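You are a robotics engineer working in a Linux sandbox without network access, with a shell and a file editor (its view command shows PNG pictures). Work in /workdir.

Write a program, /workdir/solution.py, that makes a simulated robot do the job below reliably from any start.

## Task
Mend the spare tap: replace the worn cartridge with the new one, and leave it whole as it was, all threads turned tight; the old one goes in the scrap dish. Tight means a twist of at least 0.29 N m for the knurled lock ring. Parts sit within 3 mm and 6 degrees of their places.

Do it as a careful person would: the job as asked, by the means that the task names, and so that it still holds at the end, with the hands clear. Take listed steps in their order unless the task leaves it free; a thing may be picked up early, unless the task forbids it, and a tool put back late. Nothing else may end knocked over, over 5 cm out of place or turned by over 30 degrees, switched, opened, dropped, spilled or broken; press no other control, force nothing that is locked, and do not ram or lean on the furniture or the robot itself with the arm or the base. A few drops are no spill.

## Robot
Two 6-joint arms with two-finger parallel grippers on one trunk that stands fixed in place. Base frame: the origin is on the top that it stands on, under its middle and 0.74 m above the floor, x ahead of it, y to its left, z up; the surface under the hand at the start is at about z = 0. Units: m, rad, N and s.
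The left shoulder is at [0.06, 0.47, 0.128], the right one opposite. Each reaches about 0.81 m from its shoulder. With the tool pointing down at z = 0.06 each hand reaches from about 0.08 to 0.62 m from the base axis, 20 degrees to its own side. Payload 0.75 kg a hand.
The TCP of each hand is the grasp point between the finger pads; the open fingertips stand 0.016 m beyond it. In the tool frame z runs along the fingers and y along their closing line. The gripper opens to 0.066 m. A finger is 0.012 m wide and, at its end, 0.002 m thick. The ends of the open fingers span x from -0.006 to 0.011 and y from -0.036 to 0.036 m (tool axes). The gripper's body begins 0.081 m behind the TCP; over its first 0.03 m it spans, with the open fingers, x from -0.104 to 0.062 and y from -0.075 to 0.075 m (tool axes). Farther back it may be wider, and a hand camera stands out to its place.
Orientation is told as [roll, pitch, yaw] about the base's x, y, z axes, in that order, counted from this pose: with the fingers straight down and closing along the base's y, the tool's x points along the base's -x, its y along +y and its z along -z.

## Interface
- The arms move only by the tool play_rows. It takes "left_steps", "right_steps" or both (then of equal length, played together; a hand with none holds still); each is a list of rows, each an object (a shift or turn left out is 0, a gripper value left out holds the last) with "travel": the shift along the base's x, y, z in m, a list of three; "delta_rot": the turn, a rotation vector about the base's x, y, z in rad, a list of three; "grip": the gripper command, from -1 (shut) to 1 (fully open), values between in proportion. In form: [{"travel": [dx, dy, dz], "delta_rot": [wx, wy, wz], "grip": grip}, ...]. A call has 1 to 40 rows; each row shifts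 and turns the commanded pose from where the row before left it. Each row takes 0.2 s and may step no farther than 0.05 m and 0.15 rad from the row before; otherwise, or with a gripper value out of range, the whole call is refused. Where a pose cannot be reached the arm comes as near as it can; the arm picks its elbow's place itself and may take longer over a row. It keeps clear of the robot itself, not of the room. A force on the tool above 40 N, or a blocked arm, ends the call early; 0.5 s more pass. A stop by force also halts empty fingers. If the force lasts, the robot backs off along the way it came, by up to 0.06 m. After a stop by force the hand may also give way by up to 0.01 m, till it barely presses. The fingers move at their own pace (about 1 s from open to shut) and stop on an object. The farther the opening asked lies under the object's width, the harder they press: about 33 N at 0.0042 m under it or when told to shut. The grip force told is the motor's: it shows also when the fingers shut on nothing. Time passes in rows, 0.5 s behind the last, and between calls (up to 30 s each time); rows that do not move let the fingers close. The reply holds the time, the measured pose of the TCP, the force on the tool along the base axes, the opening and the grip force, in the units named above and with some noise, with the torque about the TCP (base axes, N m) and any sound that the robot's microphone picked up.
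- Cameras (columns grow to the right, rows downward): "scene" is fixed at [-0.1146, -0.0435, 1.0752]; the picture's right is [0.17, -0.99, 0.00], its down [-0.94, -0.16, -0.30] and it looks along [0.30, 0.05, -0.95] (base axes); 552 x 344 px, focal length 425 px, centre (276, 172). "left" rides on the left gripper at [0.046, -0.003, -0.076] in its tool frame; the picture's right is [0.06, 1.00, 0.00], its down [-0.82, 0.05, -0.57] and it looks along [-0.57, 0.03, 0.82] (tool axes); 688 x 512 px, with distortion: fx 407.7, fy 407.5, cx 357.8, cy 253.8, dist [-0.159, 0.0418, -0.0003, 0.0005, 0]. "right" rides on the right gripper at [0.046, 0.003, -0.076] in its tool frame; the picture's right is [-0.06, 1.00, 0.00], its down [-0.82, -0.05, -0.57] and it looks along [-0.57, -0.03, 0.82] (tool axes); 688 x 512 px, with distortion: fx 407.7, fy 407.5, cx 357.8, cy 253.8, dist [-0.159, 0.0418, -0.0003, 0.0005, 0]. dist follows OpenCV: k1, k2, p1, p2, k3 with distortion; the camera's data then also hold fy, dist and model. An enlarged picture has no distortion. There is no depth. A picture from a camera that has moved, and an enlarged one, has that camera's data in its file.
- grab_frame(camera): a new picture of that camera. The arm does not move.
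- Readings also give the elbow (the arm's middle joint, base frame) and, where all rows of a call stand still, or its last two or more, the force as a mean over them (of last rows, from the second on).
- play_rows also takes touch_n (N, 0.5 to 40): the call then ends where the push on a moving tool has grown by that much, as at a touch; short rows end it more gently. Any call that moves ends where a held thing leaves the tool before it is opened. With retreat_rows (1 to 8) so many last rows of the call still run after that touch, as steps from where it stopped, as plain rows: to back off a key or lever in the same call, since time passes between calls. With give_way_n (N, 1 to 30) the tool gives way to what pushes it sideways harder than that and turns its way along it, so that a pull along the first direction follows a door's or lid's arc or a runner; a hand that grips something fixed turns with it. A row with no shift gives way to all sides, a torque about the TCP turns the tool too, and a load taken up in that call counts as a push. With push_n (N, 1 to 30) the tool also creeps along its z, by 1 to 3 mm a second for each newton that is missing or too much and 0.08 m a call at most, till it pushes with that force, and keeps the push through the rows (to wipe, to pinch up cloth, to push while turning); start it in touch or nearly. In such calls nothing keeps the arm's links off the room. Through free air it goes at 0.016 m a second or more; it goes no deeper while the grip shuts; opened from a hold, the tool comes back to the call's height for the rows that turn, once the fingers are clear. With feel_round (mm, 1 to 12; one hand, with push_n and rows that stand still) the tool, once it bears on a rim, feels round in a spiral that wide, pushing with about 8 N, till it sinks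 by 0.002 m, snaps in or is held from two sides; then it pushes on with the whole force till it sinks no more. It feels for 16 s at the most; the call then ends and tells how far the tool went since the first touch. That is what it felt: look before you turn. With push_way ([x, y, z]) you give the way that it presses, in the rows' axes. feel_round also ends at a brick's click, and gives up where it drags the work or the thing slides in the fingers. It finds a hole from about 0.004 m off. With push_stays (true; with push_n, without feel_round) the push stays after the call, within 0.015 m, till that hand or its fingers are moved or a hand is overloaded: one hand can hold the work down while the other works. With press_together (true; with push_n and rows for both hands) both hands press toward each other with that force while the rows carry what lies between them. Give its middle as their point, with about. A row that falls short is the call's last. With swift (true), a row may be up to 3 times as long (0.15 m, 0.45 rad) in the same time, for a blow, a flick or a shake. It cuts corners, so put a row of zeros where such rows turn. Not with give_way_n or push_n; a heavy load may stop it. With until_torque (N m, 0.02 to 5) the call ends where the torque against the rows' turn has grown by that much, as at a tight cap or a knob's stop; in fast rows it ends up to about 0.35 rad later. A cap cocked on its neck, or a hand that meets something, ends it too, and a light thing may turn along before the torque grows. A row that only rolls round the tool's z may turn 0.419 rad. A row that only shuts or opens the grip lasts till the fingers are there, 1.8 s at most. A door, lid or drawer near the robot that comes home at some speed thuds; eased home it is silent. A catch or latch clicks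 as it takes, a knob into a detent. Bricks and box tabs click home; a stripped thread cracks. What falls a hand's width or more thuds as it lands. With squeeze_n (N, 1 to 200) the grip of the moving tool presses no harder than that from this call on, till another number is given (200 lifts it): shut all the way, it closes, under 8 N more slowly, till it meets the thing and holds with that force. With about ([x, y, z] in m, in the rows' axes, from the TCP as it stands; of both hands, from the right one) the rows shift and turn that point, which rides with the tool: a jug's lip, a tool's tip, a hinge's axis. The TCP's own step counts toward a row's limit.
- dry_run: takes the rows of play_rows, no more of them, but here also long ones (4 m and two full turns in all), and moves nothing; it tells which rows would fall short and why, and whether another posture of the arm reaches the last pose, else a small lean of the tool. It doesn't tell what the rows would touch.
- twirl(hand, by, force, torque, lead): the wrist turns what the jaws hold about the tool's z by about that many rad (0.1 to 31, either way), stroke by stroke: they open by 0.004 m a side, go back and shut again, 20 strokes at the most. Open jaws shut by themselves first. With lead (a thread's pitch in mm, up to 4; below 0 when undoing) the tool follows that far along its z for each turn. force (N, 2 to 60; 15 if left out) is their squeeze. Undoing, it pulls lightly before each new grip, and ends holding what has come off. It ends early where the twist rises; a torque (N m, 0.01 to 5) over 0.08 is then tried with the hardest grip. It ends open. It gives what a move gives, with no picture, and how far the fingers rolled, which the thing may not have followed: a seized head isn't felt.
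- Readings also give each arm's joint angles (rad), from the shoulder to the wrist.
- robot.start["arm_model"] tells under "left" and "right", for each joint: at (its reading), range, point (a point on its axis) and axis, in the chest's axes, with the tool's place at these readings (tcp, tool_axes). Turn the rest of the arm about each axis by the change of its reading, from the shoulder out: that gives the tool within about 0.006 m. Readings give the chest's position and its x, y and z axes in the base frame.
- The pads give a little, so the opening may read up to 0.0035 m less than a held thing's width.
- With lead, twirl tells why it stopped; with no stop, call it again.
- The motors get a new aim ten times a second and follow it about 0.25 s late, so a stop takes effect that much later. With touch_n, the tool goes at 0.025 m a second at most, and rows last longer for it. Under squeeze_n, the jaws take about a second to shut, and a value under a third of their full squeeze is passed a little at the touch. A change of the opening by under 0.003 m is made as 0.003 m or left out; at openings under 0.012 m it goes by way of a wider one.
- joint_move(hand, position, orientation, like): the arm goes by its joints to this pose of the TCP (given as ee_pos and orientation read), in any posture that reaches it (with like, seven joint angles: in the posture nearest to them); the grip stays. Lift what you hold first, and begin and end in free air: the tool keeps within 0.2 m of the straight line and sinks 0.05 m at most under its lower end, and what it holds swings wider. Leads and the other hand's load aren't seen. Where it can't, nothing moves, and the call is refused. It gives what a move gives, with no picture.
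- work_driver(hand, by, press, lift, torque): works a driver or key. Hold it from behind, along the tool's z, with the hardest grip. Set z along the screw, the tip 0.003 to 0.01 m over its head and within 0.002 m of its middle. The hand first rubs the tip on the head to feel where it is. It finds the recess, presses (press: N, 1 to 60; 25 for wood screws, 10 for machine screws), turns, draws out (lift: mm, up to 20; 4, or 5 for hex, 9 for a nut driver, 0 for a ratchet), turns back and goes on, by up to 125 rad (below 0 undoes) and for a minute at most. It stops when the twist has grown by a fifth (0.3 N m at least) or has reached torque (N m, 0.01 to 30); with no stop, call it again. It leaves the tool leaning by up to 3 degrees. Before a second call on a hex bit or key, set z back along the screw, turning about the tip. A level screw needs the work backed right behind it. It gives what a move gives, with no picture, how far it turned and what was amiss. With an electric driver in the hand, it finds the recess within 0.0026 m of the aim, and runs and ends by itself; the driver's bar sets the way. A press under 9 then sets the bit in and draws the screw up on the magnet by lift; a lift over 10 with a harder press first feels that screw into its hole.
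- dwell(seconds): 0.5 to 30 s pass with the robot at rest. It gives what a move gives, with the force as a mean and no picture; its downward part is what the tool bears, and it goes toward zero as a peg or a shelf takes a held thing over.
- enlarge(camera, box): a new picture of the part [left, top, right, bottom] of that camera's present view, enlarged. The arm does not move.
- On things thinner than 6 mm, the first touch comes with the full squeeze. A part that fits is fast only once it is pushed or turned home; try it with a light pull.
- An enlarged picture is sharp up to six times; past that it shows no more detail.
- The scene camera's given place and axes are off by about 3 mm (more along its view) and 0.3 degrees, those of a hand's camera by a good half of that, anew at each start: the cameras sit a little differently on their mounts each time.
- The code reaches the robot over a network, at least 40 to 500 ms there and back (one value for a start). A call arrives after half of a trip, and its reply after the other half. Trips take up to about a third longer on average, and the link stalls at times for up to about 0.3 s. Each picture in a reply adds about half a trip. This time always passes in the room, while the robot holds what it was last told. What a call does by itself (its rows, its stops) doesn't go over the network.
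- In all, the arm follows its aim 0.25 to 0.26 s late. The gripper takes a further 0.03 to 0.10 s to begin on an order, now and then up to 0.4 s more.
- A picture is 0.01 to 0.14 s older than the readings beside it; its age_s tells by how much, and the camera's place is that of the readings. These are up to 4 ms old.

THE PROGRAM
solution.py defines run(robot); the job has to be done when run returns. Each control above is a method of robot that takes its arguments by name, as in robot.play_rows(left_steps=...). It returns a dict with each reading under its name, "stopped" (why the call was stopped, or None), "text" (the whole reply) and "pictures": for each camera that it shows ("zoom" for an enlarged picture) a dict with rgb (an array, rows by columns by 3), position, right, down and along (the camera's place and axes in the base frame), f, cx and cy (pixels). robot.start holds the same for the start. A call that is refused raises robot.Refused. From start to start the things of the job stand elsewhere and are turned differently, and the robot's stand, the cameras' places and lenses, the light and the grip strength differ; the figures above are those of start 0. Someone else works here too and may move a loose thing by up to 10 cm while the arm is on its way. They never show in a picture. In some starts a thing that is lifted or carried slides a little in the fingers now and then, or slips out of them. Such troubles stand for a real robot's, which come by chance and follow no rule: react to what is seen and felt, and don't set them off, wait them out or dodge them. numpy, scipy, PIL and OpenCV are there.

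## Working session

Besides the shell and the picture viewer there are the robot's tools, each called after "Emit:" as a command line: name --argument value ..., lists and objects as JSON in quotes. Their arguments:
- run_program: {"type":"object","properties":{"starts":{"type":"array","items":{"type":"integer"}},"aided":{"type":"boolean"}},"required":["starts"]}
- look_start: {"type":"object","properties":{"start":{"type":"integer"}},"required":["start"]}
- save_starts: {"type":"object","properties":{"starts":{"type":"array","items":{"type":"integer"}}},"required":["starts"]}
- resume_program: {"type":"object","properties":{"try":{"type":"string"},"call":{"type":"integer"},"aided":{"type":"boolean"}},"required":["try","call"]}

Start 0 reads:
t: 0.0
left_ee_pos: [0.3003, 0.4696, 0.3258]
left_orientation: [0.002, 0.007, -0.003]
left_wrist_force: [-0.3, -0.2, 0.7]
left_ft_torque: [0.04, 0.0, -0.01]
left_gripper_width: 0.0659
left_finger_force: 0.2
left_joint angles: [0.003, -0.337, 0.0, 1.587, -0.002, 1.901, -0.002]
left_elbow: [0.0169, 0.47, 0.431]
right_ee_pos: [0.3196, -0.2698, 0.3003]
right_orientation: [-0.005, 0.01, 0.002]
right_wrist_force: [0.1, 0.5, 0.4]
right_ft_torque: [-0.02, 0.01, 0.02]
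right_gripper_width: 0.0659
right_finger_force: 0.1
right_joint angles: [0.654, -0.072, 0.0, 1.412, 0.003, 1.813, 0.654]
right_elbow: [0.09, -0.4471, 0.4319]
chest position: [0.0001, 0.0, 0.1279]
chest axes: [[1.0, 0.0, 0.0], [0.0, 1.0, 0.0], [0.0, 0.0, 1.0]]
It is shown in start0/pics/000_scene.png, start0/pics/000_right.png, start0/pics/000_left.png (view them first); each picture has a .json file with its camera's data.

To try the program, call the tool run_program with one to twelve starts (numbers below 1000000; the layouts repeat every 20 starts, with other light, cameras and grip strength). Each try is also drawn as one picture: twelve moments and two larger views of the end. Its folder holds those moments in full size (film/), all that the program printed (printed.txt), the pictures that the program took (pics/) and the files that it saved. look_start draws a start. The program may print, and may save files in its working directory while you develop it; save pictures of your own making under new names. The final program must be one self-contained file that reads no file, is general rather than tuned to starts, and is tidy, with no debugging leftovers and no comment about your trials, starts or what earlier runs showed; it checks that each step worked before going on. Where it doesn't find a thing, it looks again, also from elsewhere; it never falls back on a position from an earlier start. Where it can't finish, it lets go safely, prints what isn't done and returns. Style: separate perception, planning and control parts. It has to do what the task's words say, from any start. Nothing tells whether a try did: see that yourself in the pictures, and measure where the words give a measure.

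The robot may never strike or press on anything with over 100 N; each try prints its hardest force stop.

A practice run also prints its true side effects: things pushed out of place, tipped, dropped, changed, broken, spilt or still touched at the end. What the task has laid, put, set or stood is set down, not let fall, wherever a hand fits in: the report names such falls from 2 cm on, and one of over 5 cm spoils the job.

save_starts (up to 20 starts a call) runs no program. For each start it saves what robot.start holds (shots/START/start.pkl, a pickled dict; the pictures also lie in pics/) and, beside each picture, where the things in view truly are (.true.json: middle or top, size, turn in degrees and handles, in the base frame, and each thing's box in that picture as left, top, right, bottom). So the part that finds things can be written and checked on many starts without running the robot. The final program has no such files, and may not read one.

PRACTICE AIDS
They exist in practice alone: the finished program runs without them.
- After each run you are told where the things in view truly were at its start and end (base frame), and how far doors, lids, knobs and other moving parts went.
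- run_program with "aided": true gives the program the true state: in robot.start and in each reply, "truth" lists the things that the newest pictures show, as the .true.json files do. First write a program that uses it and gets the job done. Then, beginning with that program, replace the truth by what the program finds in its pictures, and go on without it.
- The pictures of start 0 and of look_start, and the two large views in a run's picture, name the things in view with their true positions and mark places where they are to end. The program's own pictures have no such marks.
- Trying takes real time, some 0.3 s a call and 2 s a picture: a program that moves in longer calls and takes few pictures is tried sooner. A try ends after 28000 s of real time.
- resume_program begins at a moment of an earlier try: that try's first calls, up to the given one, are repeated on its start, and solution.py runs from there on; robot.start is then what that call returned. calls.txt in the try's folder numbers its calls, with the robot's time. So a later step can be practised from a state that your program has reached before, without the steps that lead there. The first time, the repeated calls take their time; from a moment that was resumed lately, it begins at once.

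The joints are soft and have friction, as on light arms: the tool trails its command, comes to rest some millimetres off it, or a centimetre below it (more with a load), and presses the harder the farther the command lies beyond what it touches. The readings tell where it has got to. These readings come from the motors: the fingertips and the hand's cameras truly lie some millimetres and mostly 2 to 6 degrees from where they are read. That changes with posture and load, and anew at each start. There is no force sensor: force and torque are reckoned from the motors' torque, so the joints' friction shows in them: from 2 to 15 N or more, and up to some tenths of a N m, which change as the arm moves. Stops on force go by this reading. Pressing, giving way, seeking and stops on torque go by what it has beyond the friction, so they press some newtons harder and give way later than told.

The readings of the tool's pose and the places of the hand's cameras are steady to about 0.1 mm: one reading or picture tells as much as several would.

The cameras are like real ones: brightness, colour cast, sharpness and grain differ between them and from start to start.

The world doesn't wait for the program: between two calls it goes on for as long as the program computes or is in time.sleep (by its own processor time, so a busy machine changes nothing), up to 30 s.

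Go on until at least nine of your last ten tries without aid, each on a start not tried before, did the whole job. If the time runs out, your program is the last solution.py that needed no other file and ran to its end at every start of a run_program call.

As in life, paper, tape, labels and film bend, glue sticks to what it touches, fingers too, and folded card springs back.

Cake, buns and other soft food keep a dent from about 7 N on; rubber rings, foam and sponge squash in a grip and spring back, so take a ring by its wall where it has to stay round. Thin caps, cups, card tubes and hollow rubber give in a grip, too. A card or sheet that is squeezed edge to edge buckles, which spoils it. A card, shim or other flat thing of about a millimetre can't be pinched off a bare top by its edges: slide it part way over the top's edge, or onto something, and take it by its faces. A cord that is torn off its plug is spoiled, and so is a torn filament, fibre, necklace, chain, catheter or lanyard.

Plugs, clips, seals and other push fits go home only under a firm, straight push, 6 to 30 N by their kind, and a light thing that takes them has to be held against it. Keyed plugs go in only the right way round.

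```bash
cd /workdir; ls -laR . | head -50; for f in start0/pics/*.json; do echo $f; cat $f; echo; done; nproc; free -g; python3 -c "import cv2, scipy, numpy, sys; print(cv2.__version__, scipy.__version__, numpy.__version__, sys.version)"
```

```text
.:
total 16
drwxr-xr-x  4 agent agent 4096 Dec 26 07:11 .
drwxr-xr-x 22 root  root  4096 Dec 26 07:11 ..
drwxr-xr-x  2 agent agent 4096 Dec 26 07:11 pics
drwxr-xr-x  3 agent agent 4096 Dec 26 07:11 start0

./pics:
total 8
drwxr-xr-x 2 agent agent 4096 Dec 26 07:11 .
drwxr-xr-x 4 agent agent 4096 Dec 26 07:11 ..

./start0:
total 12
drwxr-xr-x 3 agent agent 4096 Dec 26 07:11 .
drwxr-xr-x 4 agent agent 4096 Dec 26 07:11 ..
drwxr-xr-x 2 agent agent 4096 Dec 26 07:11 pics

./start0/pics:
total 1320
drwxr-xr-x 2 agent agent   4096 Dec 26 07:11 .
drwxr-xr-x 3 agent agent   4096 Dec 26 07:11 ..
-rw-r--r-- 1 agent agent    276 Jan  1  1970 000_left.json
-rw-r--r-- 1 agent agent 503539 Jan  1  1970 000_left.png
-rw-r--r-- 1 agent agent    278 Jan  1  1970 000_right.json
-rw-r--r-- 1 agent agent 527384 Jan  1  1970 000_right.png
-rw-r--r-- 1 agent agent    200 Jan  1  1970 000_scene.json
-rw-r--r-- 1 agent agent 295391 Jan  1  1970 000_scene.png
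start0/pics/000_left.json
{"position": [0.2538, 0.4671, 0.4024], "right": [-0.0574, 0.9984, 0.0006], "down": [0.8207, 0.0468, 0.5695], "along": [0.5686, 0.0332, -0.8219], "f": 407.7, "cx": 357.8, "cy": 253.8, "fy": 407.5, "dist": [-0.159, 0.0418, -0.0003, 0.0005, 0], "model": "radial", "age_s": 0.044}
start0/pics/000_right.json
{"position": [0.2744, -0.2665, 0.3771], "right": [0.0585, 0.9983, -0.007], "down": [0.8224, -0.0443, 0.5672], "along": [0.5659, -0.0389, -0.8236], "f": 407.7, "cx": 357.8, "cy": 253.8, "fy": 407.5, "dist": [-0.159, 0.0418, -0.0003, 0.0005, 0], "model": "radial", "age_s": 0.037}
start0/pics/000_scene.json
{"position": [-0.1146, -0.0435, 1.0752], "right": [0.1662, -0.9861, 0.0], "down": [-0.9395, -0.1583, -0.3038], "along": [0.2996, 0.0505, -0.9527], "f": 425.4, "cx": 276.0, "cy": 172.0, "age_s": 0.071}
2
               total        used        free      shared  buff/cache   available
Mem:               3           0           3           0           0           3
Swap:              0           0           0
4.12.0 1.16.1 2.3.5 3.13.15 (main, Aug  5 2026, 12:25:43) [GCC 15.3.0]
```

View /workdir/start0/pics/000_scene.png

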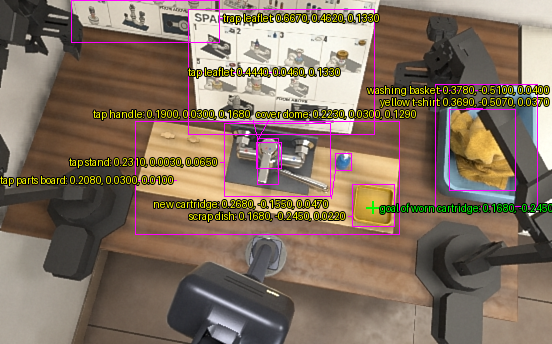

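View /workdir/start0/pics/000_right.png

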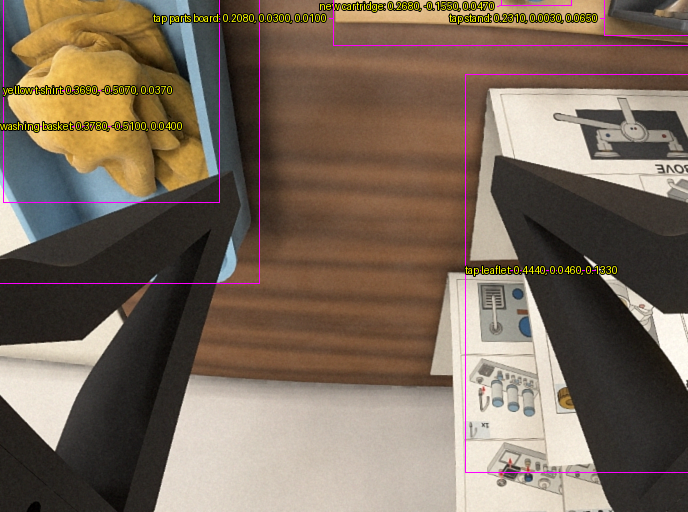

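View /workdir/start0/pics/000_left.png

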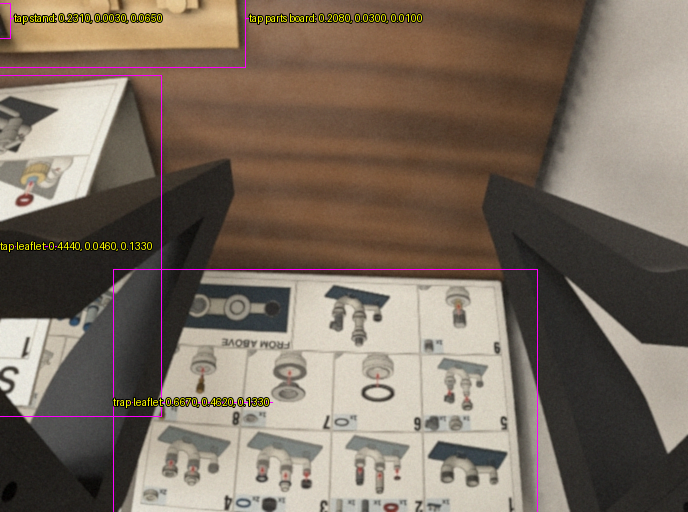

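Emit:
save_starts --starts '[0,1,2,3,4,5,6,7,8,9,10,11,12,13,14,15,16,17,18,19]'

```text
shots/0: start.pkl, pics/000_scene.true.json, pics/000_right.true.json, pics/000_left.true.json
shots/1: start.pkl, pics/000_scene.true.json, pics/000_right.true.json, pics/000_left.true.json
shots/2: start.pkl, pics/000_scene.true.json, pics/000_right.true.json, pics/000_left.true.json
shots/3: start.pkl, pics/000_scene.true.json, pics/000_right.true.json, pics/000_left.true.json
shots/4: start.pkl, pics/000_scene.true.json, pics/000_right.true.json, pics/000_left.true.json
shots/5: start.pkl, pics/000_scene.true.json, pics/000_right.true.json, pics/000_left.true.json
shots/6: start.pkl, pics/000_scene.true.json, pics/000_right.true.json, pics/000_left.true.json
shots/7: start.pkl, pics/000_scene.true.json, pics/000_right.true.json, pics/000_left.true.json
shots/8: start.pkl, pics/000_scene.true.json, pics/000_right.true.json, pics/000_left.true.json
shots/9: start.pkl, pics/000_scene.true.json, pics/000_right.true.json, pics/000_left.true.json
shots/10: start.pkl, pics/000_scene.true.json, pics/000_right.true.json, pics/000_left.true.json
shots/11: start.pkl, pics/000_scene.true.json, pics/000_right.true.json, pics/000_left.true.json
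shots/12: start.pkl, pics/000_scene.true.json, pics/000_right.true.json, pics/000_left.true.json
shots/13: start.pkl, pics/000_scene.true.json, pics/000_right.true.json, pics/000_left.true.json
shots/14: start.pkl, pics/000_scene.true.json, pics/000_right.true.json, pics/000_left.true.json
shots/15: start.pkl, pics/000_scene.true.json, pics/000_right.true.json, pics/000_left.true.json
shots/16: start.pkl, pics/000_scene.true.json, pics/000_right.true.json, pics/000_left.true.json
shots/17: start.pkl, pics/000_scene.true.json, pics/000_right.true.json, pics/000_left.true.json
shots/18: start.pkl, pics/000_scene.true.json, pics/000_right.true.json, pics/000_left.true.json
shots/19: start.pkl, pics/000_scene.true.json, pics/000_right.true.json, pics/000_left.true.json
```

```bash
cd /workdir; ls -R shots/0; cat shots/0/pics/000_scene.true.json; echo; python3 -c "
import pickle
s=pickle.load(open('shots/0/start.pkl','rb'))
for k,v in s.items():
    if k=='pictures':
        for c,p in v.items(): print(c,{a:(b.shape if a=='rgb' else b) for a,b in p.items()})
    else: print(k,':',v)
"
python3 -c "
import cv2,numpy as np
ims=[cv2.imread(f'shots/{i}/pics/000_scene.png') for i in range(20)]
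for i,im in enumerate(ims): cv2.putText(im,str(i),(5,25),0,0.9,(0,0,255),2)
cv2.imwrite('pics/all_a.png',np.vstack([np.hstack(ims[i:i+3]) for i in range(0,9,3)]))
ims.append(ims[0]*0)
cv2.imwrite('pics/all_b.png',np.vstack([np.hstack(ims[i:i+3]) for i in range(9,21,3)]))
"
```

```text
shots/0:
pics
start.pkl

shots/0/pics:
000_left.json
000_left.png
000_left.true.json
000_right.json
000_right.png
000_right.true.json
000_scene.json
000_scene.png
000_scene.true.json
{"time_s": 0.0, "things": [{"name": "new cartridge", "centre": [0.268, -0.155, 0.047], "size": [0.041, 0.035, 0.075], "yaw": -60.0, "tilt": 0, "foot_top_z": [0.009, 0.084], "box": [335, 153, 351, 170]}, {"name": "cover dome", "centre": [0.223, 0.03, 0.129], "size": [0.057, 0.057, 0.04], "yaw": -90.0, "tilt": 0, "foot_top_z": [0.109, 0.149], "box": [256, 142, 281, 168]}, {"name": "tap handle", "centre": [0.19, 0.03, 0.168], "size": [0.044, 0.111, 0.031], "yaw": -90.0, "tilt": 0, "foot_top_z": [0.152, 0.184], "box": [257, 138, 278, 184]}, {"name": "scrap dish inside", "top": [0.168, -0.245, 0.013], "size": [0.086, 0.086], "yaw": -90.0}, {"name": "scrap dish", "centre": [0.168, -0.245, 0.022], "size": [0.095, 0.095, 0.025], "yaw": -90.0, "tilt": 0, "foot_top_z": [0.009, 0.034], "box": [352, 184, 394, 226]}, {"name": "yellow t-shirt", "centre": [0.369, -0.507, 0.037], "corners": [[0.269, -0.578, 0.009], [0.318, -0.608, 0.009], [0.487, -0.46, 0.013], [0.413, -0.408, 0.007]], "top_z": 0.116, "own_corners": [[0.373, -0.586, 0.006], [0.365, -0.514, 0.006], [0.467, -0.458, 0.006], [0.292, -0.562, 0.006]], "lies_open": 0.21, "neck": [0.392, -0.423, 0.01], "box": [449, 109, 515, 190]}, {"name": "washing basket", "centre": [0.378, -0.51, 0.04], "size": [0.3, 0.215, 0.08], "yaw": 0.0, "tilt": 0, "foot_top_z": [0.0, 0.08],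 "box": [435, 84, 537, 206]}, {"name": "tap stand", "centre": [0.231, 0.003, 0.065], "size": [0.274, 0.125, 0.112], "yaw": -90.0, "tilt": 0, "foot_top_z": [0.009, 0.121], "box": [224, 123, 330, 196]}, {"name": "tap leaflet", "centre": [0.444, 0.046, 0.133], "size": [0.42, 0.193, 0.265], "yaw": -87.0, "tilt": 0, "foot_top_z": [0.0, 0.265], "box": [188, 9, 374, 134]}, {"name": "trap leaflet", "centre": [0.667, 0.462, 0.133], "size": [0.42, 0.193, 0.265], "yaw": -90.0, "tilt": 0, "foot_top_z": [0.0, 0.265], "box": [71, 0, 219, 42]}, {"name": "tap parts board", "centre": [0.208, 0.03, 0.01], "size": [0.67, 0.2, 0.02], "yaw": -90.0, "tilt": 0, "foot_top_z": [0.0, 0.02], "box": [135, 121, 399, 234]}]}
stopped : None
text : t: 0.0
left_ee_pos: [0.3003, 0.4696, 0.3258]
left_orientation: [0.002, 0.007, -0.003]
left_wrist_force: [-0.3, -0.2, 0.7]
left_ft_torque: [0.04, 0.0, -0.01]
left_gripper_width: 0.0659
left_finger_force: 0.2
left_joint angles: [0.003, -0.337, 0.0, 1.587, -0.002, 1.901, -0.002]
left_elbow: [0.0169, 0.47, 0.431]
right_ee_pos: [0.3196, -0.2698, 0.3003]
right_orientation: [-0.005, 0.01, 0.002]
right_wrist_force: [0.1, 0.5, 0.4]
right_ft_torque: [-0.02, 0.01, 0.02]
right_gripper_width: 0.0659
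right_finger_force: 0.1
right_joint angles: [0.654, -0.072, 0.0, 1.412, 0.003, 1.813, 0.654]
right_elbow: [0.09, -0.4471, 0.4319]
chest position: [0.0001, 0.0, 0.1279]
chest axes: [[1.0, 0.0, 0.0], [0.0, 1.0, 0.0], [0.0, 0.0, 1.0]]
t : 0.0
left_ee_pos : [0.3003, 0.4696, 0.3258]
left_orientation : [0.002, 0.007, -0.003]
left_wrist_force : [-0.3, -0.2, 0.7]
left_ft_torque : [0.04, 0.0, -0.01]
left_gripper_width : 0.0659
left_finger_force : 0.2
left_joint angles : [0.003, -0.337, 0.0, 1.587, -0.002, 1.901, -0.002]
left_elbow : [0.0169, 0.47, 0.431]
right_ee_pos : [0.3196, -0.2698, 0.3003]
right_orientation : [-0.005, 0.01, 0.002]
right_wrist_force : [0.1, 0.5, 0.4]
right_ft_torque : [-0.02, 0.01, 0.02]
right_gripper_width : 0.0659
right_finger_force : 0.1
right_joint angles : [0.654, -0.072, 0.0, 1.412, 0.003, 1.813, 0.654]
right_elbow : [0.09, -0.4471, 0.4319]
chest position : [0.0001, 0.0, 0.1279]
chest axes : [[1.0, 0.0, 0.0], [0.0, 1.0, 0.0], [0.0, 0.0, 1.0]]
scene {'position': array([-0.1146, -0.0435,  1.0752]), 'right': array([ 0.1662, -0.9861,  0.    ]), 'down': array([-0.9395, -0.1583, -0.3038]), 'along': array([ 0.2996,  0.0505, -0.9527]), 'f': 425.4, 'cx': 276.0, 'cy': 172.0, 'age_s': 0.071, 'rgb': (344, 552, 3)}
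right {'position': array([ 0.2744, -0.2665,  0.3771]), 'right': array([ 0.0585,  0.9983, -0.007 ]), 'down': array([ 0.8224, -0.0443,  0.5672]), 'along': array([ 0.5659, -0.0389, -0.8236]), 'f': 407.7, 'cx': 357.8, 'cy': 253.8, 'fy': 407.5, 'dist': array([-0.159 ,  0.0418, -0.0003,  0.0005,  0.    ]), 'model': 'radial', 'age_s': 0.037, 'rgb': (512, 688, 3)}
left {'position': array([0.2538, 0.4671, 0.4024]), 'right': array([-5.740e-02,  9.984e-01,  6.000e-04]), 'down': array([0.8207, 0.0468, 0.5695]), 'along': array([ 0.5686,  0.0332, -0.8219]), 'f': 407.7, 'cx': 357.8, 'cy': 253.8, 'fy': 407.5, 'dist': array([-0.159 ,  0.0418, -0.0003,  0.0005,  0.    ]), 'model': 'radial', 'age_s': 0.044, 'rgb': (512, 688, 3)}
arm_model : {'left': {'at': [0.00279, -0.3365, 0.0, 1.58616, -0.00157, 1.90031, -0.00122], 'range': [[-3.05433, 3.05433], [-1.81514, 1.22173], [0.0, 0.0], [0.03491, 3.10669], [-3.05433, 3.05433], [-1.8326, 2.19911], [-3.05433, 3.05433]], 'point': [[0.06, 0.47, -0.048], [0.06, 0.47, 0.0], [0.06, 0.47, 0.0], [0.0171, 0.4701, 0.3029], [0.2069, 0.4696, 0.366], [0.3018, 0.4693, 0.3976], [0.3009, 0.4695, 0.2928]], 'axis': [[0.0, 0.0, -1.0], [0.0027, 1.0, 0.0], [0.0, 0.0, 0.0], [0.0027, 1.0, 0.0], [-0.9489, 0.0026, -0.3157], [0.0023, 1.0, 0.0014], [0.0084, -0.0014, 1.0]], 'slides': [False, False, False, False, False, False, False], 'tcp': [0.3002, 0.4696, 0.1978], 'tool_axes': [[-1.0, 0.0028, 0.0076], [0.0028, 1.0, 0.0014], [-0.0076, 0.0014, -1.0]]}, 'right': {'at': [0.65537, -0.07138, 0.0, 1.4118, 0.00297, 1.8134, 0.65415], 'range': [[-3.05433, 3.05433], [-1.81514, 1.22173], [0.0, 0.0], [0.03491, 3.10669], [-3.05433, 3.05433], [-1.8326, 2.19911], [-3.05433, 3.05433]], 'point': [[0.06, -0.47, -0.048], [0.06, -0.47, 0.0], [0.06, -0.47, 0.0], [0.0901, -0.4468, 0.3035], [0.2445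, -0.3282, 0.3492], [0.3217, -0.2688, 0.372], [0.3205, -0.2694, 0.2673]], 'axis': [[0.0, 0.0, 1.0], [-0.6094, 0.7928, 0.0], [0.0, 0.0, 0.0], [-0.6094, 0.7928, 0.0], [0.7719, 0.5933, 0.2283], [-0.61, 0.7924, 0.0029], [-0.0116, -0.0052, -0.9999]], 'slides': [False, False, False, False, False, False, False], 'tcp': [0.3195, -0.2699, 0.1723], 'tool_axes': [[-0.9999, -0.0011, 0.0108], [-0.0011, 1.0, -0.0052], [-0.0108, -0.0052, -0.9999]]}}
```

View /workdir/pics/all_a.png

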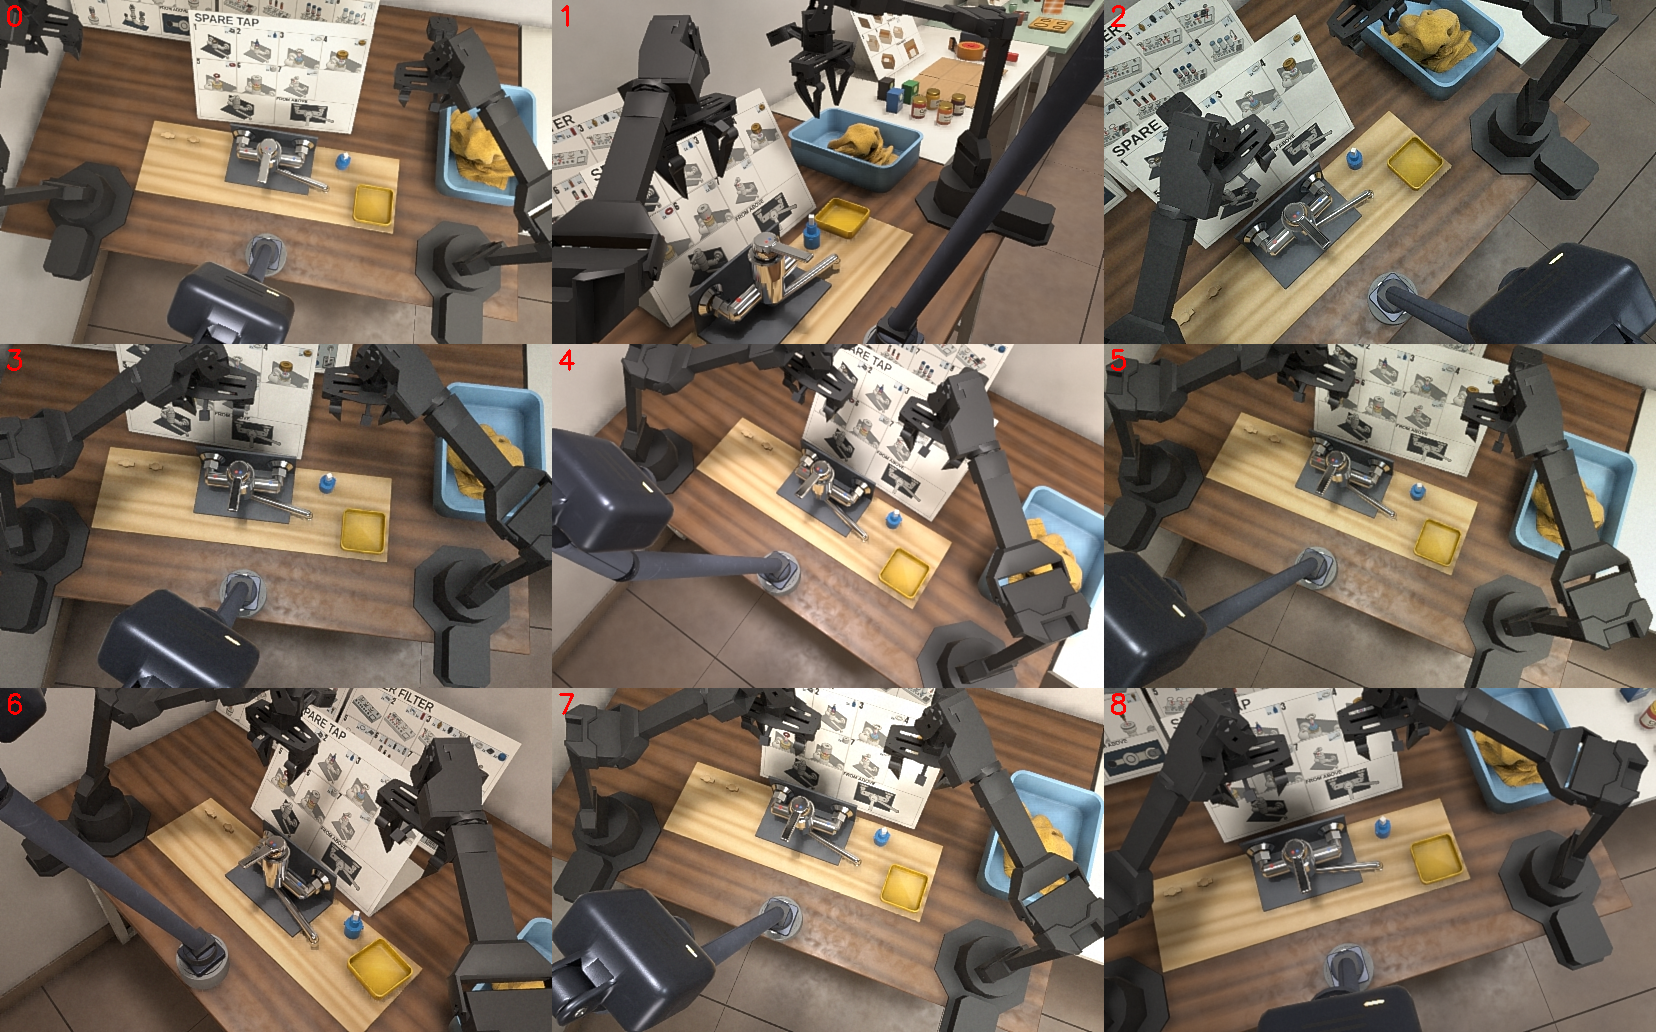

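View /workdir/pics/all_b.png

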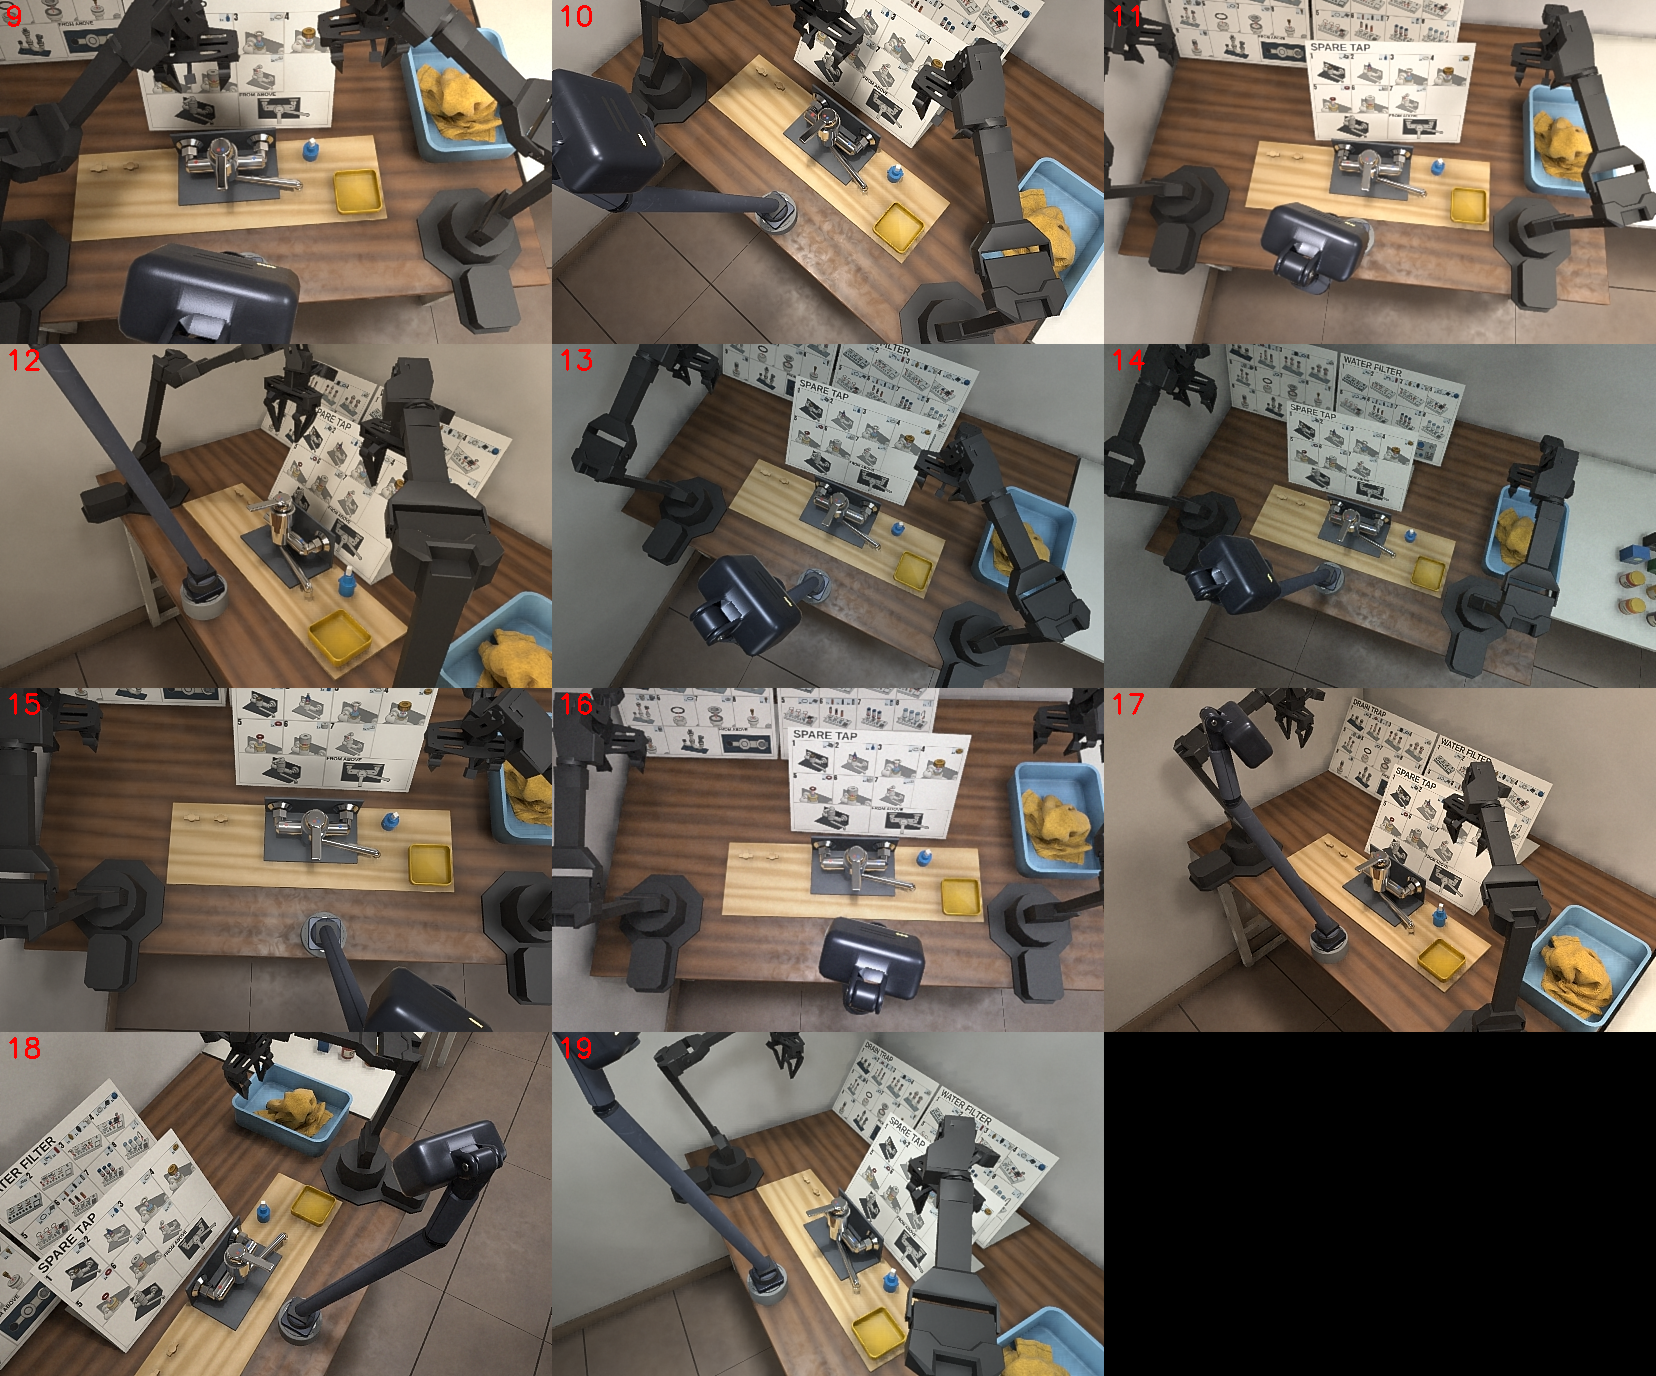

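```bash
cd /workdir; python3 -c "
import json,pickle
for i in range(20):
    t=json.load(open(f'shots/{i}/pics/000_scene.true.json'))['things']
    d={x['name']:x for x in t}
    s=pickle.load(open(f'shots/{i}/start.pkl','rb'))
    print(i,*[(n[:6],d[n]['centre'],d[n]['yaw']) if n in d else None for n in ['new cartridge','cover dome','tap handle','scrap dish','tap leaflet']])
print()
for i in range(20):
    t=json.load(open(f'shots/{i}/pics/000_scene.true.json'))['things']
    d={x['name']:x for x in t}
    s=pickle.load(open(f'shots/{i}/start.pkl','rb'))
    print(i,d['tap parts board']['centre'],d['tap parts board']['yaw'],d['tap stand']['centre'],s['left_ee_pos'],s['right_ee_pos'],s['chest position'],s['pictures']['scene']['position'],s['pictures']['scene']['f'], s['arm_model']['left']['point'][1],set(d)-{'new cartridge','cover dome','tap handle','scrap dish','tap leaflet','tap parts board','tap stand','scrap dish inside','washing basket','yellow t-shirt'})
"
cat > solution.py <<'E'
import cv2
def run(robot):
    r=robot.enlarge(camera='scene',box=[185,5,285,70])
    r=robot.enlarge(camera='scene',box=[280,10,380,75])
    r=robot.enlarge(camera='scene',box=[185,60,285,125])
    r=robot.enlarge(camera='scene',box=[275,70,375,135])
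    r=robot.enlarge(camera='scene',box=[220,120,340,200])
    r=robot.enlarge(camera='scene',box=[140,115,220,165])
    r=robot.enlarge(camera='scene',box=[320,140,400,230])
    print(r['text'])
    print({k:(v.shape if k=='rgb' else v) for k,v in r['pictures']['zoom'].items()})
E
```

```text
0 ('new ca', [0.268, -0.155, 0.047], -60.0) ('cover ', [0.223, 0.03, 0.129], -90.0) ('tap ha', [0.19, 0.03, 0.168], -90.0) ('scrap ', [0.168, -0.245, 0.022], -90.0) ('tap le', [0.444, 0.046, 0.133], -87.0)
1 ('new ca', [0.268, -0.155, 0.047], -60.0) ('cover ', [0.223, 0.03, 0.129], -90.0) ('tap ha', [0.19, 0.03, 0.168], -90.0) ('scrap ', [0.255, -0.251, 0.022], 4.0) ('tap le', [0.439, -0.063, 0.133], -91.0)
2 ('new ca', [0.268, -0.155, 0.047], -60.0) ('cover ', [0.223, 0.03, 0.129], -90.0) ('tap ha', [0.19, 0.03, 0.168], -90.0) ('scrap ', [0.168, -0.245, 0.022], -90.0) ('tap le', [0.439, -0.011, 0.133], -93.0)
3 ('new ca', [0.268, -0.155, 0.047], -60.0) ('cover ', [0.223, 0.03, 0.129], -90.0) ('tap ha', [0.19, 0.03, 0.168], -90.0) ('scrap ', [0.168, -0.245, 0.022], -90.0) ('tap le', [0.439, 0.115, 0.133], -93.0)
4 ('new ca', [0.268, -0.155, 0.047], -60.0) ('cover ', [0.223, 0.03, 0.129], -90.0) ('tap ha', [0.19, 0.03, 0.168], -90.0) ('scrap ', [0.168, -0.245, 0.022], -90.0) ('tap le', [0.435, -0.03, 0.133], -93.0)
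5 ('new ca', [0.268, -0.155, 0.047], -60.0) ('cover ', [0.223, 0.03, 0.129], -90.0) ('tap ha', [0.19, 0.03, 0.168], -90.0) ('scrap ', [0.168, -0.245, 0.022], -90.0) ('tap le', [0.444, -0.041, 0.133], -86.0)
6 ('new ca', [0.268, -0.155, 0.047], -60.0) ('cover ', [0.223, 0.03, 0.129], -90.0) ('tap ha', [0.19, 0.03, 0.168], -90.0) ('scrap ', [0.238, -0.248, 0.022], -8.0) ('tap le', [0.437, 0.048, 0.133], -94.0)
7 ('new ca', [0.268, -0.155, 0.047], -60.0) ('cover ', [0.223, 0.03, 0.129], -90.0) ('tap ha', [0.19, 0.03, 0.168], -90.0) ('scrap ', [0.168, -0.245, 0.022], -90.0) ('tap le', [0.424, -0.016, 0.133], -90.0)
8 ('new ca', [0.268, -0.155, 0.047], -60.0) ('cover ', [0.223, 0.03, 0.129], -90.0) ('tap ha', [0.19, 0.03, 0.168], -90.0) ('scrap ', [0.168, -0.245, 0.022], -90.0) ('tap le', [0.45, -0.019, 0.133], -88.0)
9 ('new ca', [0.268, -0.155, 0.047], -60.0) ('cover ', [0.223, 0.03, 0.129], -90.0) ('tap ha', [0.19, 0.03, 0.168], -90.0) ('scrap ', [0.168, -0.245, 0.022], -90.0) ('tap le', [0.444, -0.006, 0.133], -93.0)
10 ('new ca', [0.268, -0.155, 0.047], -60.0) ('cover ', [0.223, 0.03, 0.129], -90.0) ('tap ha', [0.19, 0.03, 0.168], -90.0) ('scrap ', [0.168, -0.245, 0.022], -90.0) ('tap le', [0.458, 0.07, 0.133], -90.0)
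11 ('new ca', [0.218, -0.205, 0.047], -60.0) ('cover ', [0.173, -0.02, 0.129], -90.0) ('tap ha', [0.14, -0.02, 0.168], -90.0) ('scrap ', [0.118, -0.295, 0.022], -90.0) ('tap le', [0.391, -0.049, 0.133], -85.0)
12 ('new ca', [0.268, -0.155, 0.047], -60.0) ('cover ', [0.223, 0.03, 0.129], -90.0) ('tap ha', [0.19, 0.03, 0.168], -90.0) ('scrap ', [0.168, -0.245, 0.022], -90.0) ('tap le', [0.427, 0.045, 0.133], -90.0)
13 ('new ca', [0.268, -0.155, 0.047], -60.0) ('cover ', [0.223, 0.03, 0.129], -90.0) ('tap ha', [0.19, 0.03, 0.168], -90.0) ('scrap ', [0.168, -0.245, 0.022], -90.0) ('tap le', [0.442, 0.073, 0.133], -86.0)
14 ('new ca', [0.218, -0.205, 0.047], -60.0) ('cover ', [0.173, -0.02, 0.129], -90.0) ('tap ha', [0.14, -0.02, 0.168], -90.0) ('scrap ', [0.118, -0.295, 0.022], -90.0) None
15 ('new ca', [0.268, -0.155, 0.047], -60.0) ('cover ', [0.223, 0.03, 0.129], -90.0) ('tap ha', [0.19, 0.03, 0.168], -90.0) ('scrap ', [0.168, -0.245, 0.022], -90.0) ('tap le', [0.452, 0.002, 0.133], -91.0)
16 ('new ca', [0.218, -0.205, 0.047], -60.0) ('cover ', [0.173, -0.02, 0.129], -90.0) ('tap ha', [0.14, -0.02, 0.168], -90.0) ('scrap ', [0.118, -0.295, 0.022], -90.0) ('tap le', [0.387, -0.063, 0.133], -92.0)
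17 ('new ca', [0.268, -0.155, 0.047], -60.0) ('cover ', [0.223, 0.03, 0.129], -90.0) ('tap ha', [0.19, 0.03, 0.168], -90.0) ('scrap ', [0.168, -0.245, 0.022], -90.0) ('tap le', [0.442, 0.011, 0.133], -86.0)
18 ('new ca', [0.218, -0.205, 0.047], -60.0) ('cover ', [0.173, -0.02, 0.129], -90.0) ('tap ha', [0.14, -0.02, 0.168], -90.0) ('scrap ', [0.118, -0.295, 0.022], -90.0) None
19 ('new ca', [0.268, -0.155, 0.047], -60.0) ('cover ', [0.223, 0.03, 0.129], -90.0) ('tap ha', [0.19, 0.03, 0.168], -90.0) ('scrap ', [0.168, -0.245, 0.022], -90.0) ('tap le', [0.435, -0.014, 0.133], -90.0)

0 [0.208, 0.03, 0.01] -90.0 [0.231, 0.003, 0.065] [0.3003, 0.4696, 0.3258] [0.3196, -0.2698, 0.3003] [0.0001, 0.0, 0.1279] [-0.1146 -0.0435  1.0752] 425.4 [0.06, 0.47, 0.0] {'trap leaflet'}
1 [0.208, 0.03, 0.01] -90.0 [0.231, 0.003, 0.065] [0.2801, 0.0773, 0.2987] [0.2791, -0.218, 0.3007] [0.0, 0.0001, 0.128] [-0.1746  0.4483  0.6598] 472.6 [0.06, 0.47, 0.0] {'filter leaflet'}
2 [0.208, 0.03, 0.01] -90.0 [0.231, 0.003, 0.065] [0.2822, 0.0688, 0.2987] [0.3199, -0.2698, 0.3009] [-0.0, 0.0001, 0.1282] [-0.0534  0.0887  0.9971] 472.6 [0.06, 0.47, 0.0] {'filter leaflet'}
3 [0.208, 0.03, 0.01] -90.0 [0.231, 0.003, 0.065] [0.2805, 0.0756, 0.2992] [0.3009, -0.1869, 0.3004] [0.0001, -0.0002, 0.1279] [-0.108  -0.0846  1.039 ] 472.6 [0.06, 0.47, 0.0] {'filter leaflet'}
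4 [0.208, 0.03, 0.01] -90.0 [0.231, 0.003, 0.065] [0.2785, 0.0813, 0.2991] [0.3093, -0.1732, 0.3003] [-0.0, -0.0, 0.128] [-0.1345 -0.2329  0.9688] 405.0 [0.06, 0.47, 0.0] {'filter leaflet'}
5 [0.208, 0.03, 0.01] -90.0 [0.231, 0.003, 0.065] [0.2796, 0.0786, 0.2997] [0.3229, -0.2657, 0.3011] [0.0002, 0.0, 0.1279] [-0.055  -0.1896  0.984 ] 404.1 [0.06, 0.47, 0.0] {'filter leaflet'}
6 [0.208, 0.03, 0.01] -90.0 [0.231, 0.003, 0.065] [0.2791, 0.08, 0.2991] [0.2812, -0.2158, 0.301] [-0.0, 0.0001, 0.128] [-0.1908 -0.4099  0.868 ] 472.6 [0.06, 0.47, 0.0] {'filter leaflet'}
7 [0.208, 0.03, 0.01] -90.0 [0.231, 0.003, 0.065] [0.2791, 0.0817, 0.2998] [0.3018, -0.1863, 0.3004] [-0.0001, -0.0, 0.1281] [-0.0921 -0.1571  0.9939] 422.1 [0.06, 0.47, 0.0] {'filter leaflet'}
8 [0.208, 0.03, 0.01] -90.0 [0.231, 0.003, 0.065] [0.2855, 0.0542, 0.2995] [0.3069, -0.1774, 0.3003] [0.0001, 0.0, 0.128] [-0.0935 -0.039   0.9941] 472.6 [0.06, 0.47, 0.0] {'filter leaflet'}
9 [0.208, 0.03, 0.01] -90.0 [0.231, 0.003, 0.065] [0.2859, 0.0516, 0.3016] [0.2793, -0.2187, 0.3395] [0.0, -0.0, 0.128] [-0.1644 -0.0442  0.9811] 472.6 [0.06, 0.47, 0.0] {'filter leaflet'}
10 [0.208, 0.03, 0.01] -90.0 [0.231, 0.003, 0.065] [0.2783, 0.0829, 0.2993] [0.3028, -0.1834, 0.3004] [-0.0002, 0.0001, 0.1279] [-0.1032 -0.2523  0.9969] 409.6 [0.06, 0.47, 0.0] {'filter leaflet'}Traceback (most recent call last):
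  File "<string>", line 13, in <module>
    print(i,d['tap parts board']['centre'],d['tap parts board']['yaw'],d['tap stand']['centre'],s['left_ee_pos'],s['right_ee_pos'],s['chest position'],s['pictures']['scene']['position'],s['pictures']['scene']['f'], s['arm_model']['left']['point'][1],set(d)-{'new cartridge','cover dome','tap handle','scrap dish','tap leaflet','tap parts board','tap stand','scrap dish inside','washing basket','yellow t-shirt'})
            ~^^^^^^^^^^^^^^^^^^^
KeyError: 'tap parts board'
```

Emit:
run_program --starts '[0]' --aided true

```text
start 0: the program ran to its end; ended at 1 s after 7 calls; force stops 0; side effects: none; picture: runs/002_start0/film.png
truly, at the start (base frame, m): new cartridge middle [0.268, -0.155, 0.047], turned -60.0 degrees; cover dome middle [0.223, 0.03, 0.129], turned -90.0 degrees; tap handle middle [0.19, 0.03, 0.168], turned -90.0 degrees; scrap dish inside top [0.168, -0.245, 0.013], turned -90.0 degrees; scrap dish middle [0.168, -0.245, 0.022], turned -90.0 degrees; yellow t-shirt middle [0.369, -0.507, 0.037], its own corners (two of the hem, then the upper outer ends) [[0.373, -0.586, 0.006], [0.365, -0.514, 0.006], [0.467, -0.458, 0.006], [0.292, -0.562, 0.006]], the middle of its top edge [0.392, -0.423, 0.01], 21% lying open; washing basket middle [0.378, -0.51, 0.04], turned 0.0 degrees; tap stand middle [0.231, 0.003, 0.065], turned -90.0 degrees; tap leaflet middle [0.444, 0.046, 0.133], turned -87.0 degrees; trap leaflet middle [0.667, 0.462, 0.133], turned -90.0 degrees; tap parts board middle [0.208, 0.03, 0.01], turned -90.0 degrees
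truly, at the end (base frame, m): new cartridge middle [0.268, -0.155, 0.047], turned -60.0 degrees; cover dome middle [0.223, 0.03, 0.129], turned -90.0 degrees; tap handle middle [0.19, 0.03, 0.168], turned -90.0 degrees; scrap dish inside top [0.168, -0.245, 0.013], turned -90.0 degrees; scrap dish middle [0.168, -0.245, 0.022], turned -90.0 degrees; yellow t-shirt middle [0.369, -0.507, 0.037], its own corners (two of the hem, then the upper outer ends) [[0.373, -0.586, 0.006], [0.365, -0.514, 0.006], [0.467, -0.458, 0.006], [0.292, -0.562, 0.006]], the middle of its top edge [0.392, -0.423, 0.01], 21% lying open; washing basket middle [0.378, -0.51, 0.04], turned 0.0 degrees; tap stand middle [0.231, 0.003, 0.065], turned -90.0 degrees; tap leaflet middle [0.444, 0.046, 0.133], turned -87.0 degrees; trap leaflet middle [0.667, 0.462, 0.133], turned -90.0 degrees; tap parts board middle [0.208, 0.03, 0.01], turned -90.0 degrees
3.82 times; it has an f, cx and cy of its own
{'position': array([-0.1146, -0.0435,  1.0752]), 'right': array([ 0.1662, -0.9861,  0.    ]), 'down': array([-0.9395, -0.1583, -0.3038]), 'along': array([ 0.2996,  0.0505, -0.9527]), 'f': 1625.9, 'cx': -45.1, 'cy': 122.3, 'age_s': 0.087, 'rgb': (344, 552, 3)}
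```

```bash
cd /workdir; ls -R runs/002_start0 | head -50; cat runs/002_start0/calls.txt; python3 -c "
import cv2,numpy as np,glob
f=sorted(glob.glob('runs/002_start0/pics/*zoom*.png'))
print(f)
ims=[cv2.resize(cv2.imread(x),(828,516),interpolation=cv2.INTER_CUBIC) for x in f]
cv2.imwrite('pics/z1.png',np.vstack([np.hstack(ims[0:2]),np.hstack(ims[2:4])]))
cv2.imwrite('pics/z2.png',np.vstack([np.hstack(ims[4:6]),np.hstack([ims[6],ims[6]*0])]))
"
```

```text
runs/002_start0:
calls.txt
film
film.png
pics
printed.txt
solution.py

runs/002_start0/film:
00_0s.png
01_0s.png
02_0s.png
03_0s.png
04_0s.png
05_0s.png
06_1s.png
07_1s.png
08_1s.png
09_1s.png
10_1s.png
11_1s.png

runs/002_start0/pics:
000_left.json
000_left.png
000_right.json
000_right.png
000_scene.json
000_scene.png
001_zoom.json
001_zoom.png
002_zoom.json
002_zoom.png
003_zoom.json
003_zoom.png
004_zoom.json
004_zoom.png
005_zoom.json
005_zoom.png
006_zoom.json
006_zoom.png
007_zoom.json
007_zoom.png
1 0.1 s enlarge
2 0.2 s enlarge
3 0.4 s enlarge
4 0.6 s enlarge
5 0.7 s enlarge
6 0.9 s enlarge
7 1.1 s enlarge
['runs/002_start0/pics/001_zoom.png', 'runs/002_start0/pics/002_zoom.png', 'runs/002_start0/pics/003_zoom.png', 'runs/002_start0/pics/004_zoom.png', 'runs/002_start0/pics/005_zoom.png', 'runs/002_start0/pics/006_zoom.png', 'runs/002_start0/pics/007_zoom.png']
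```

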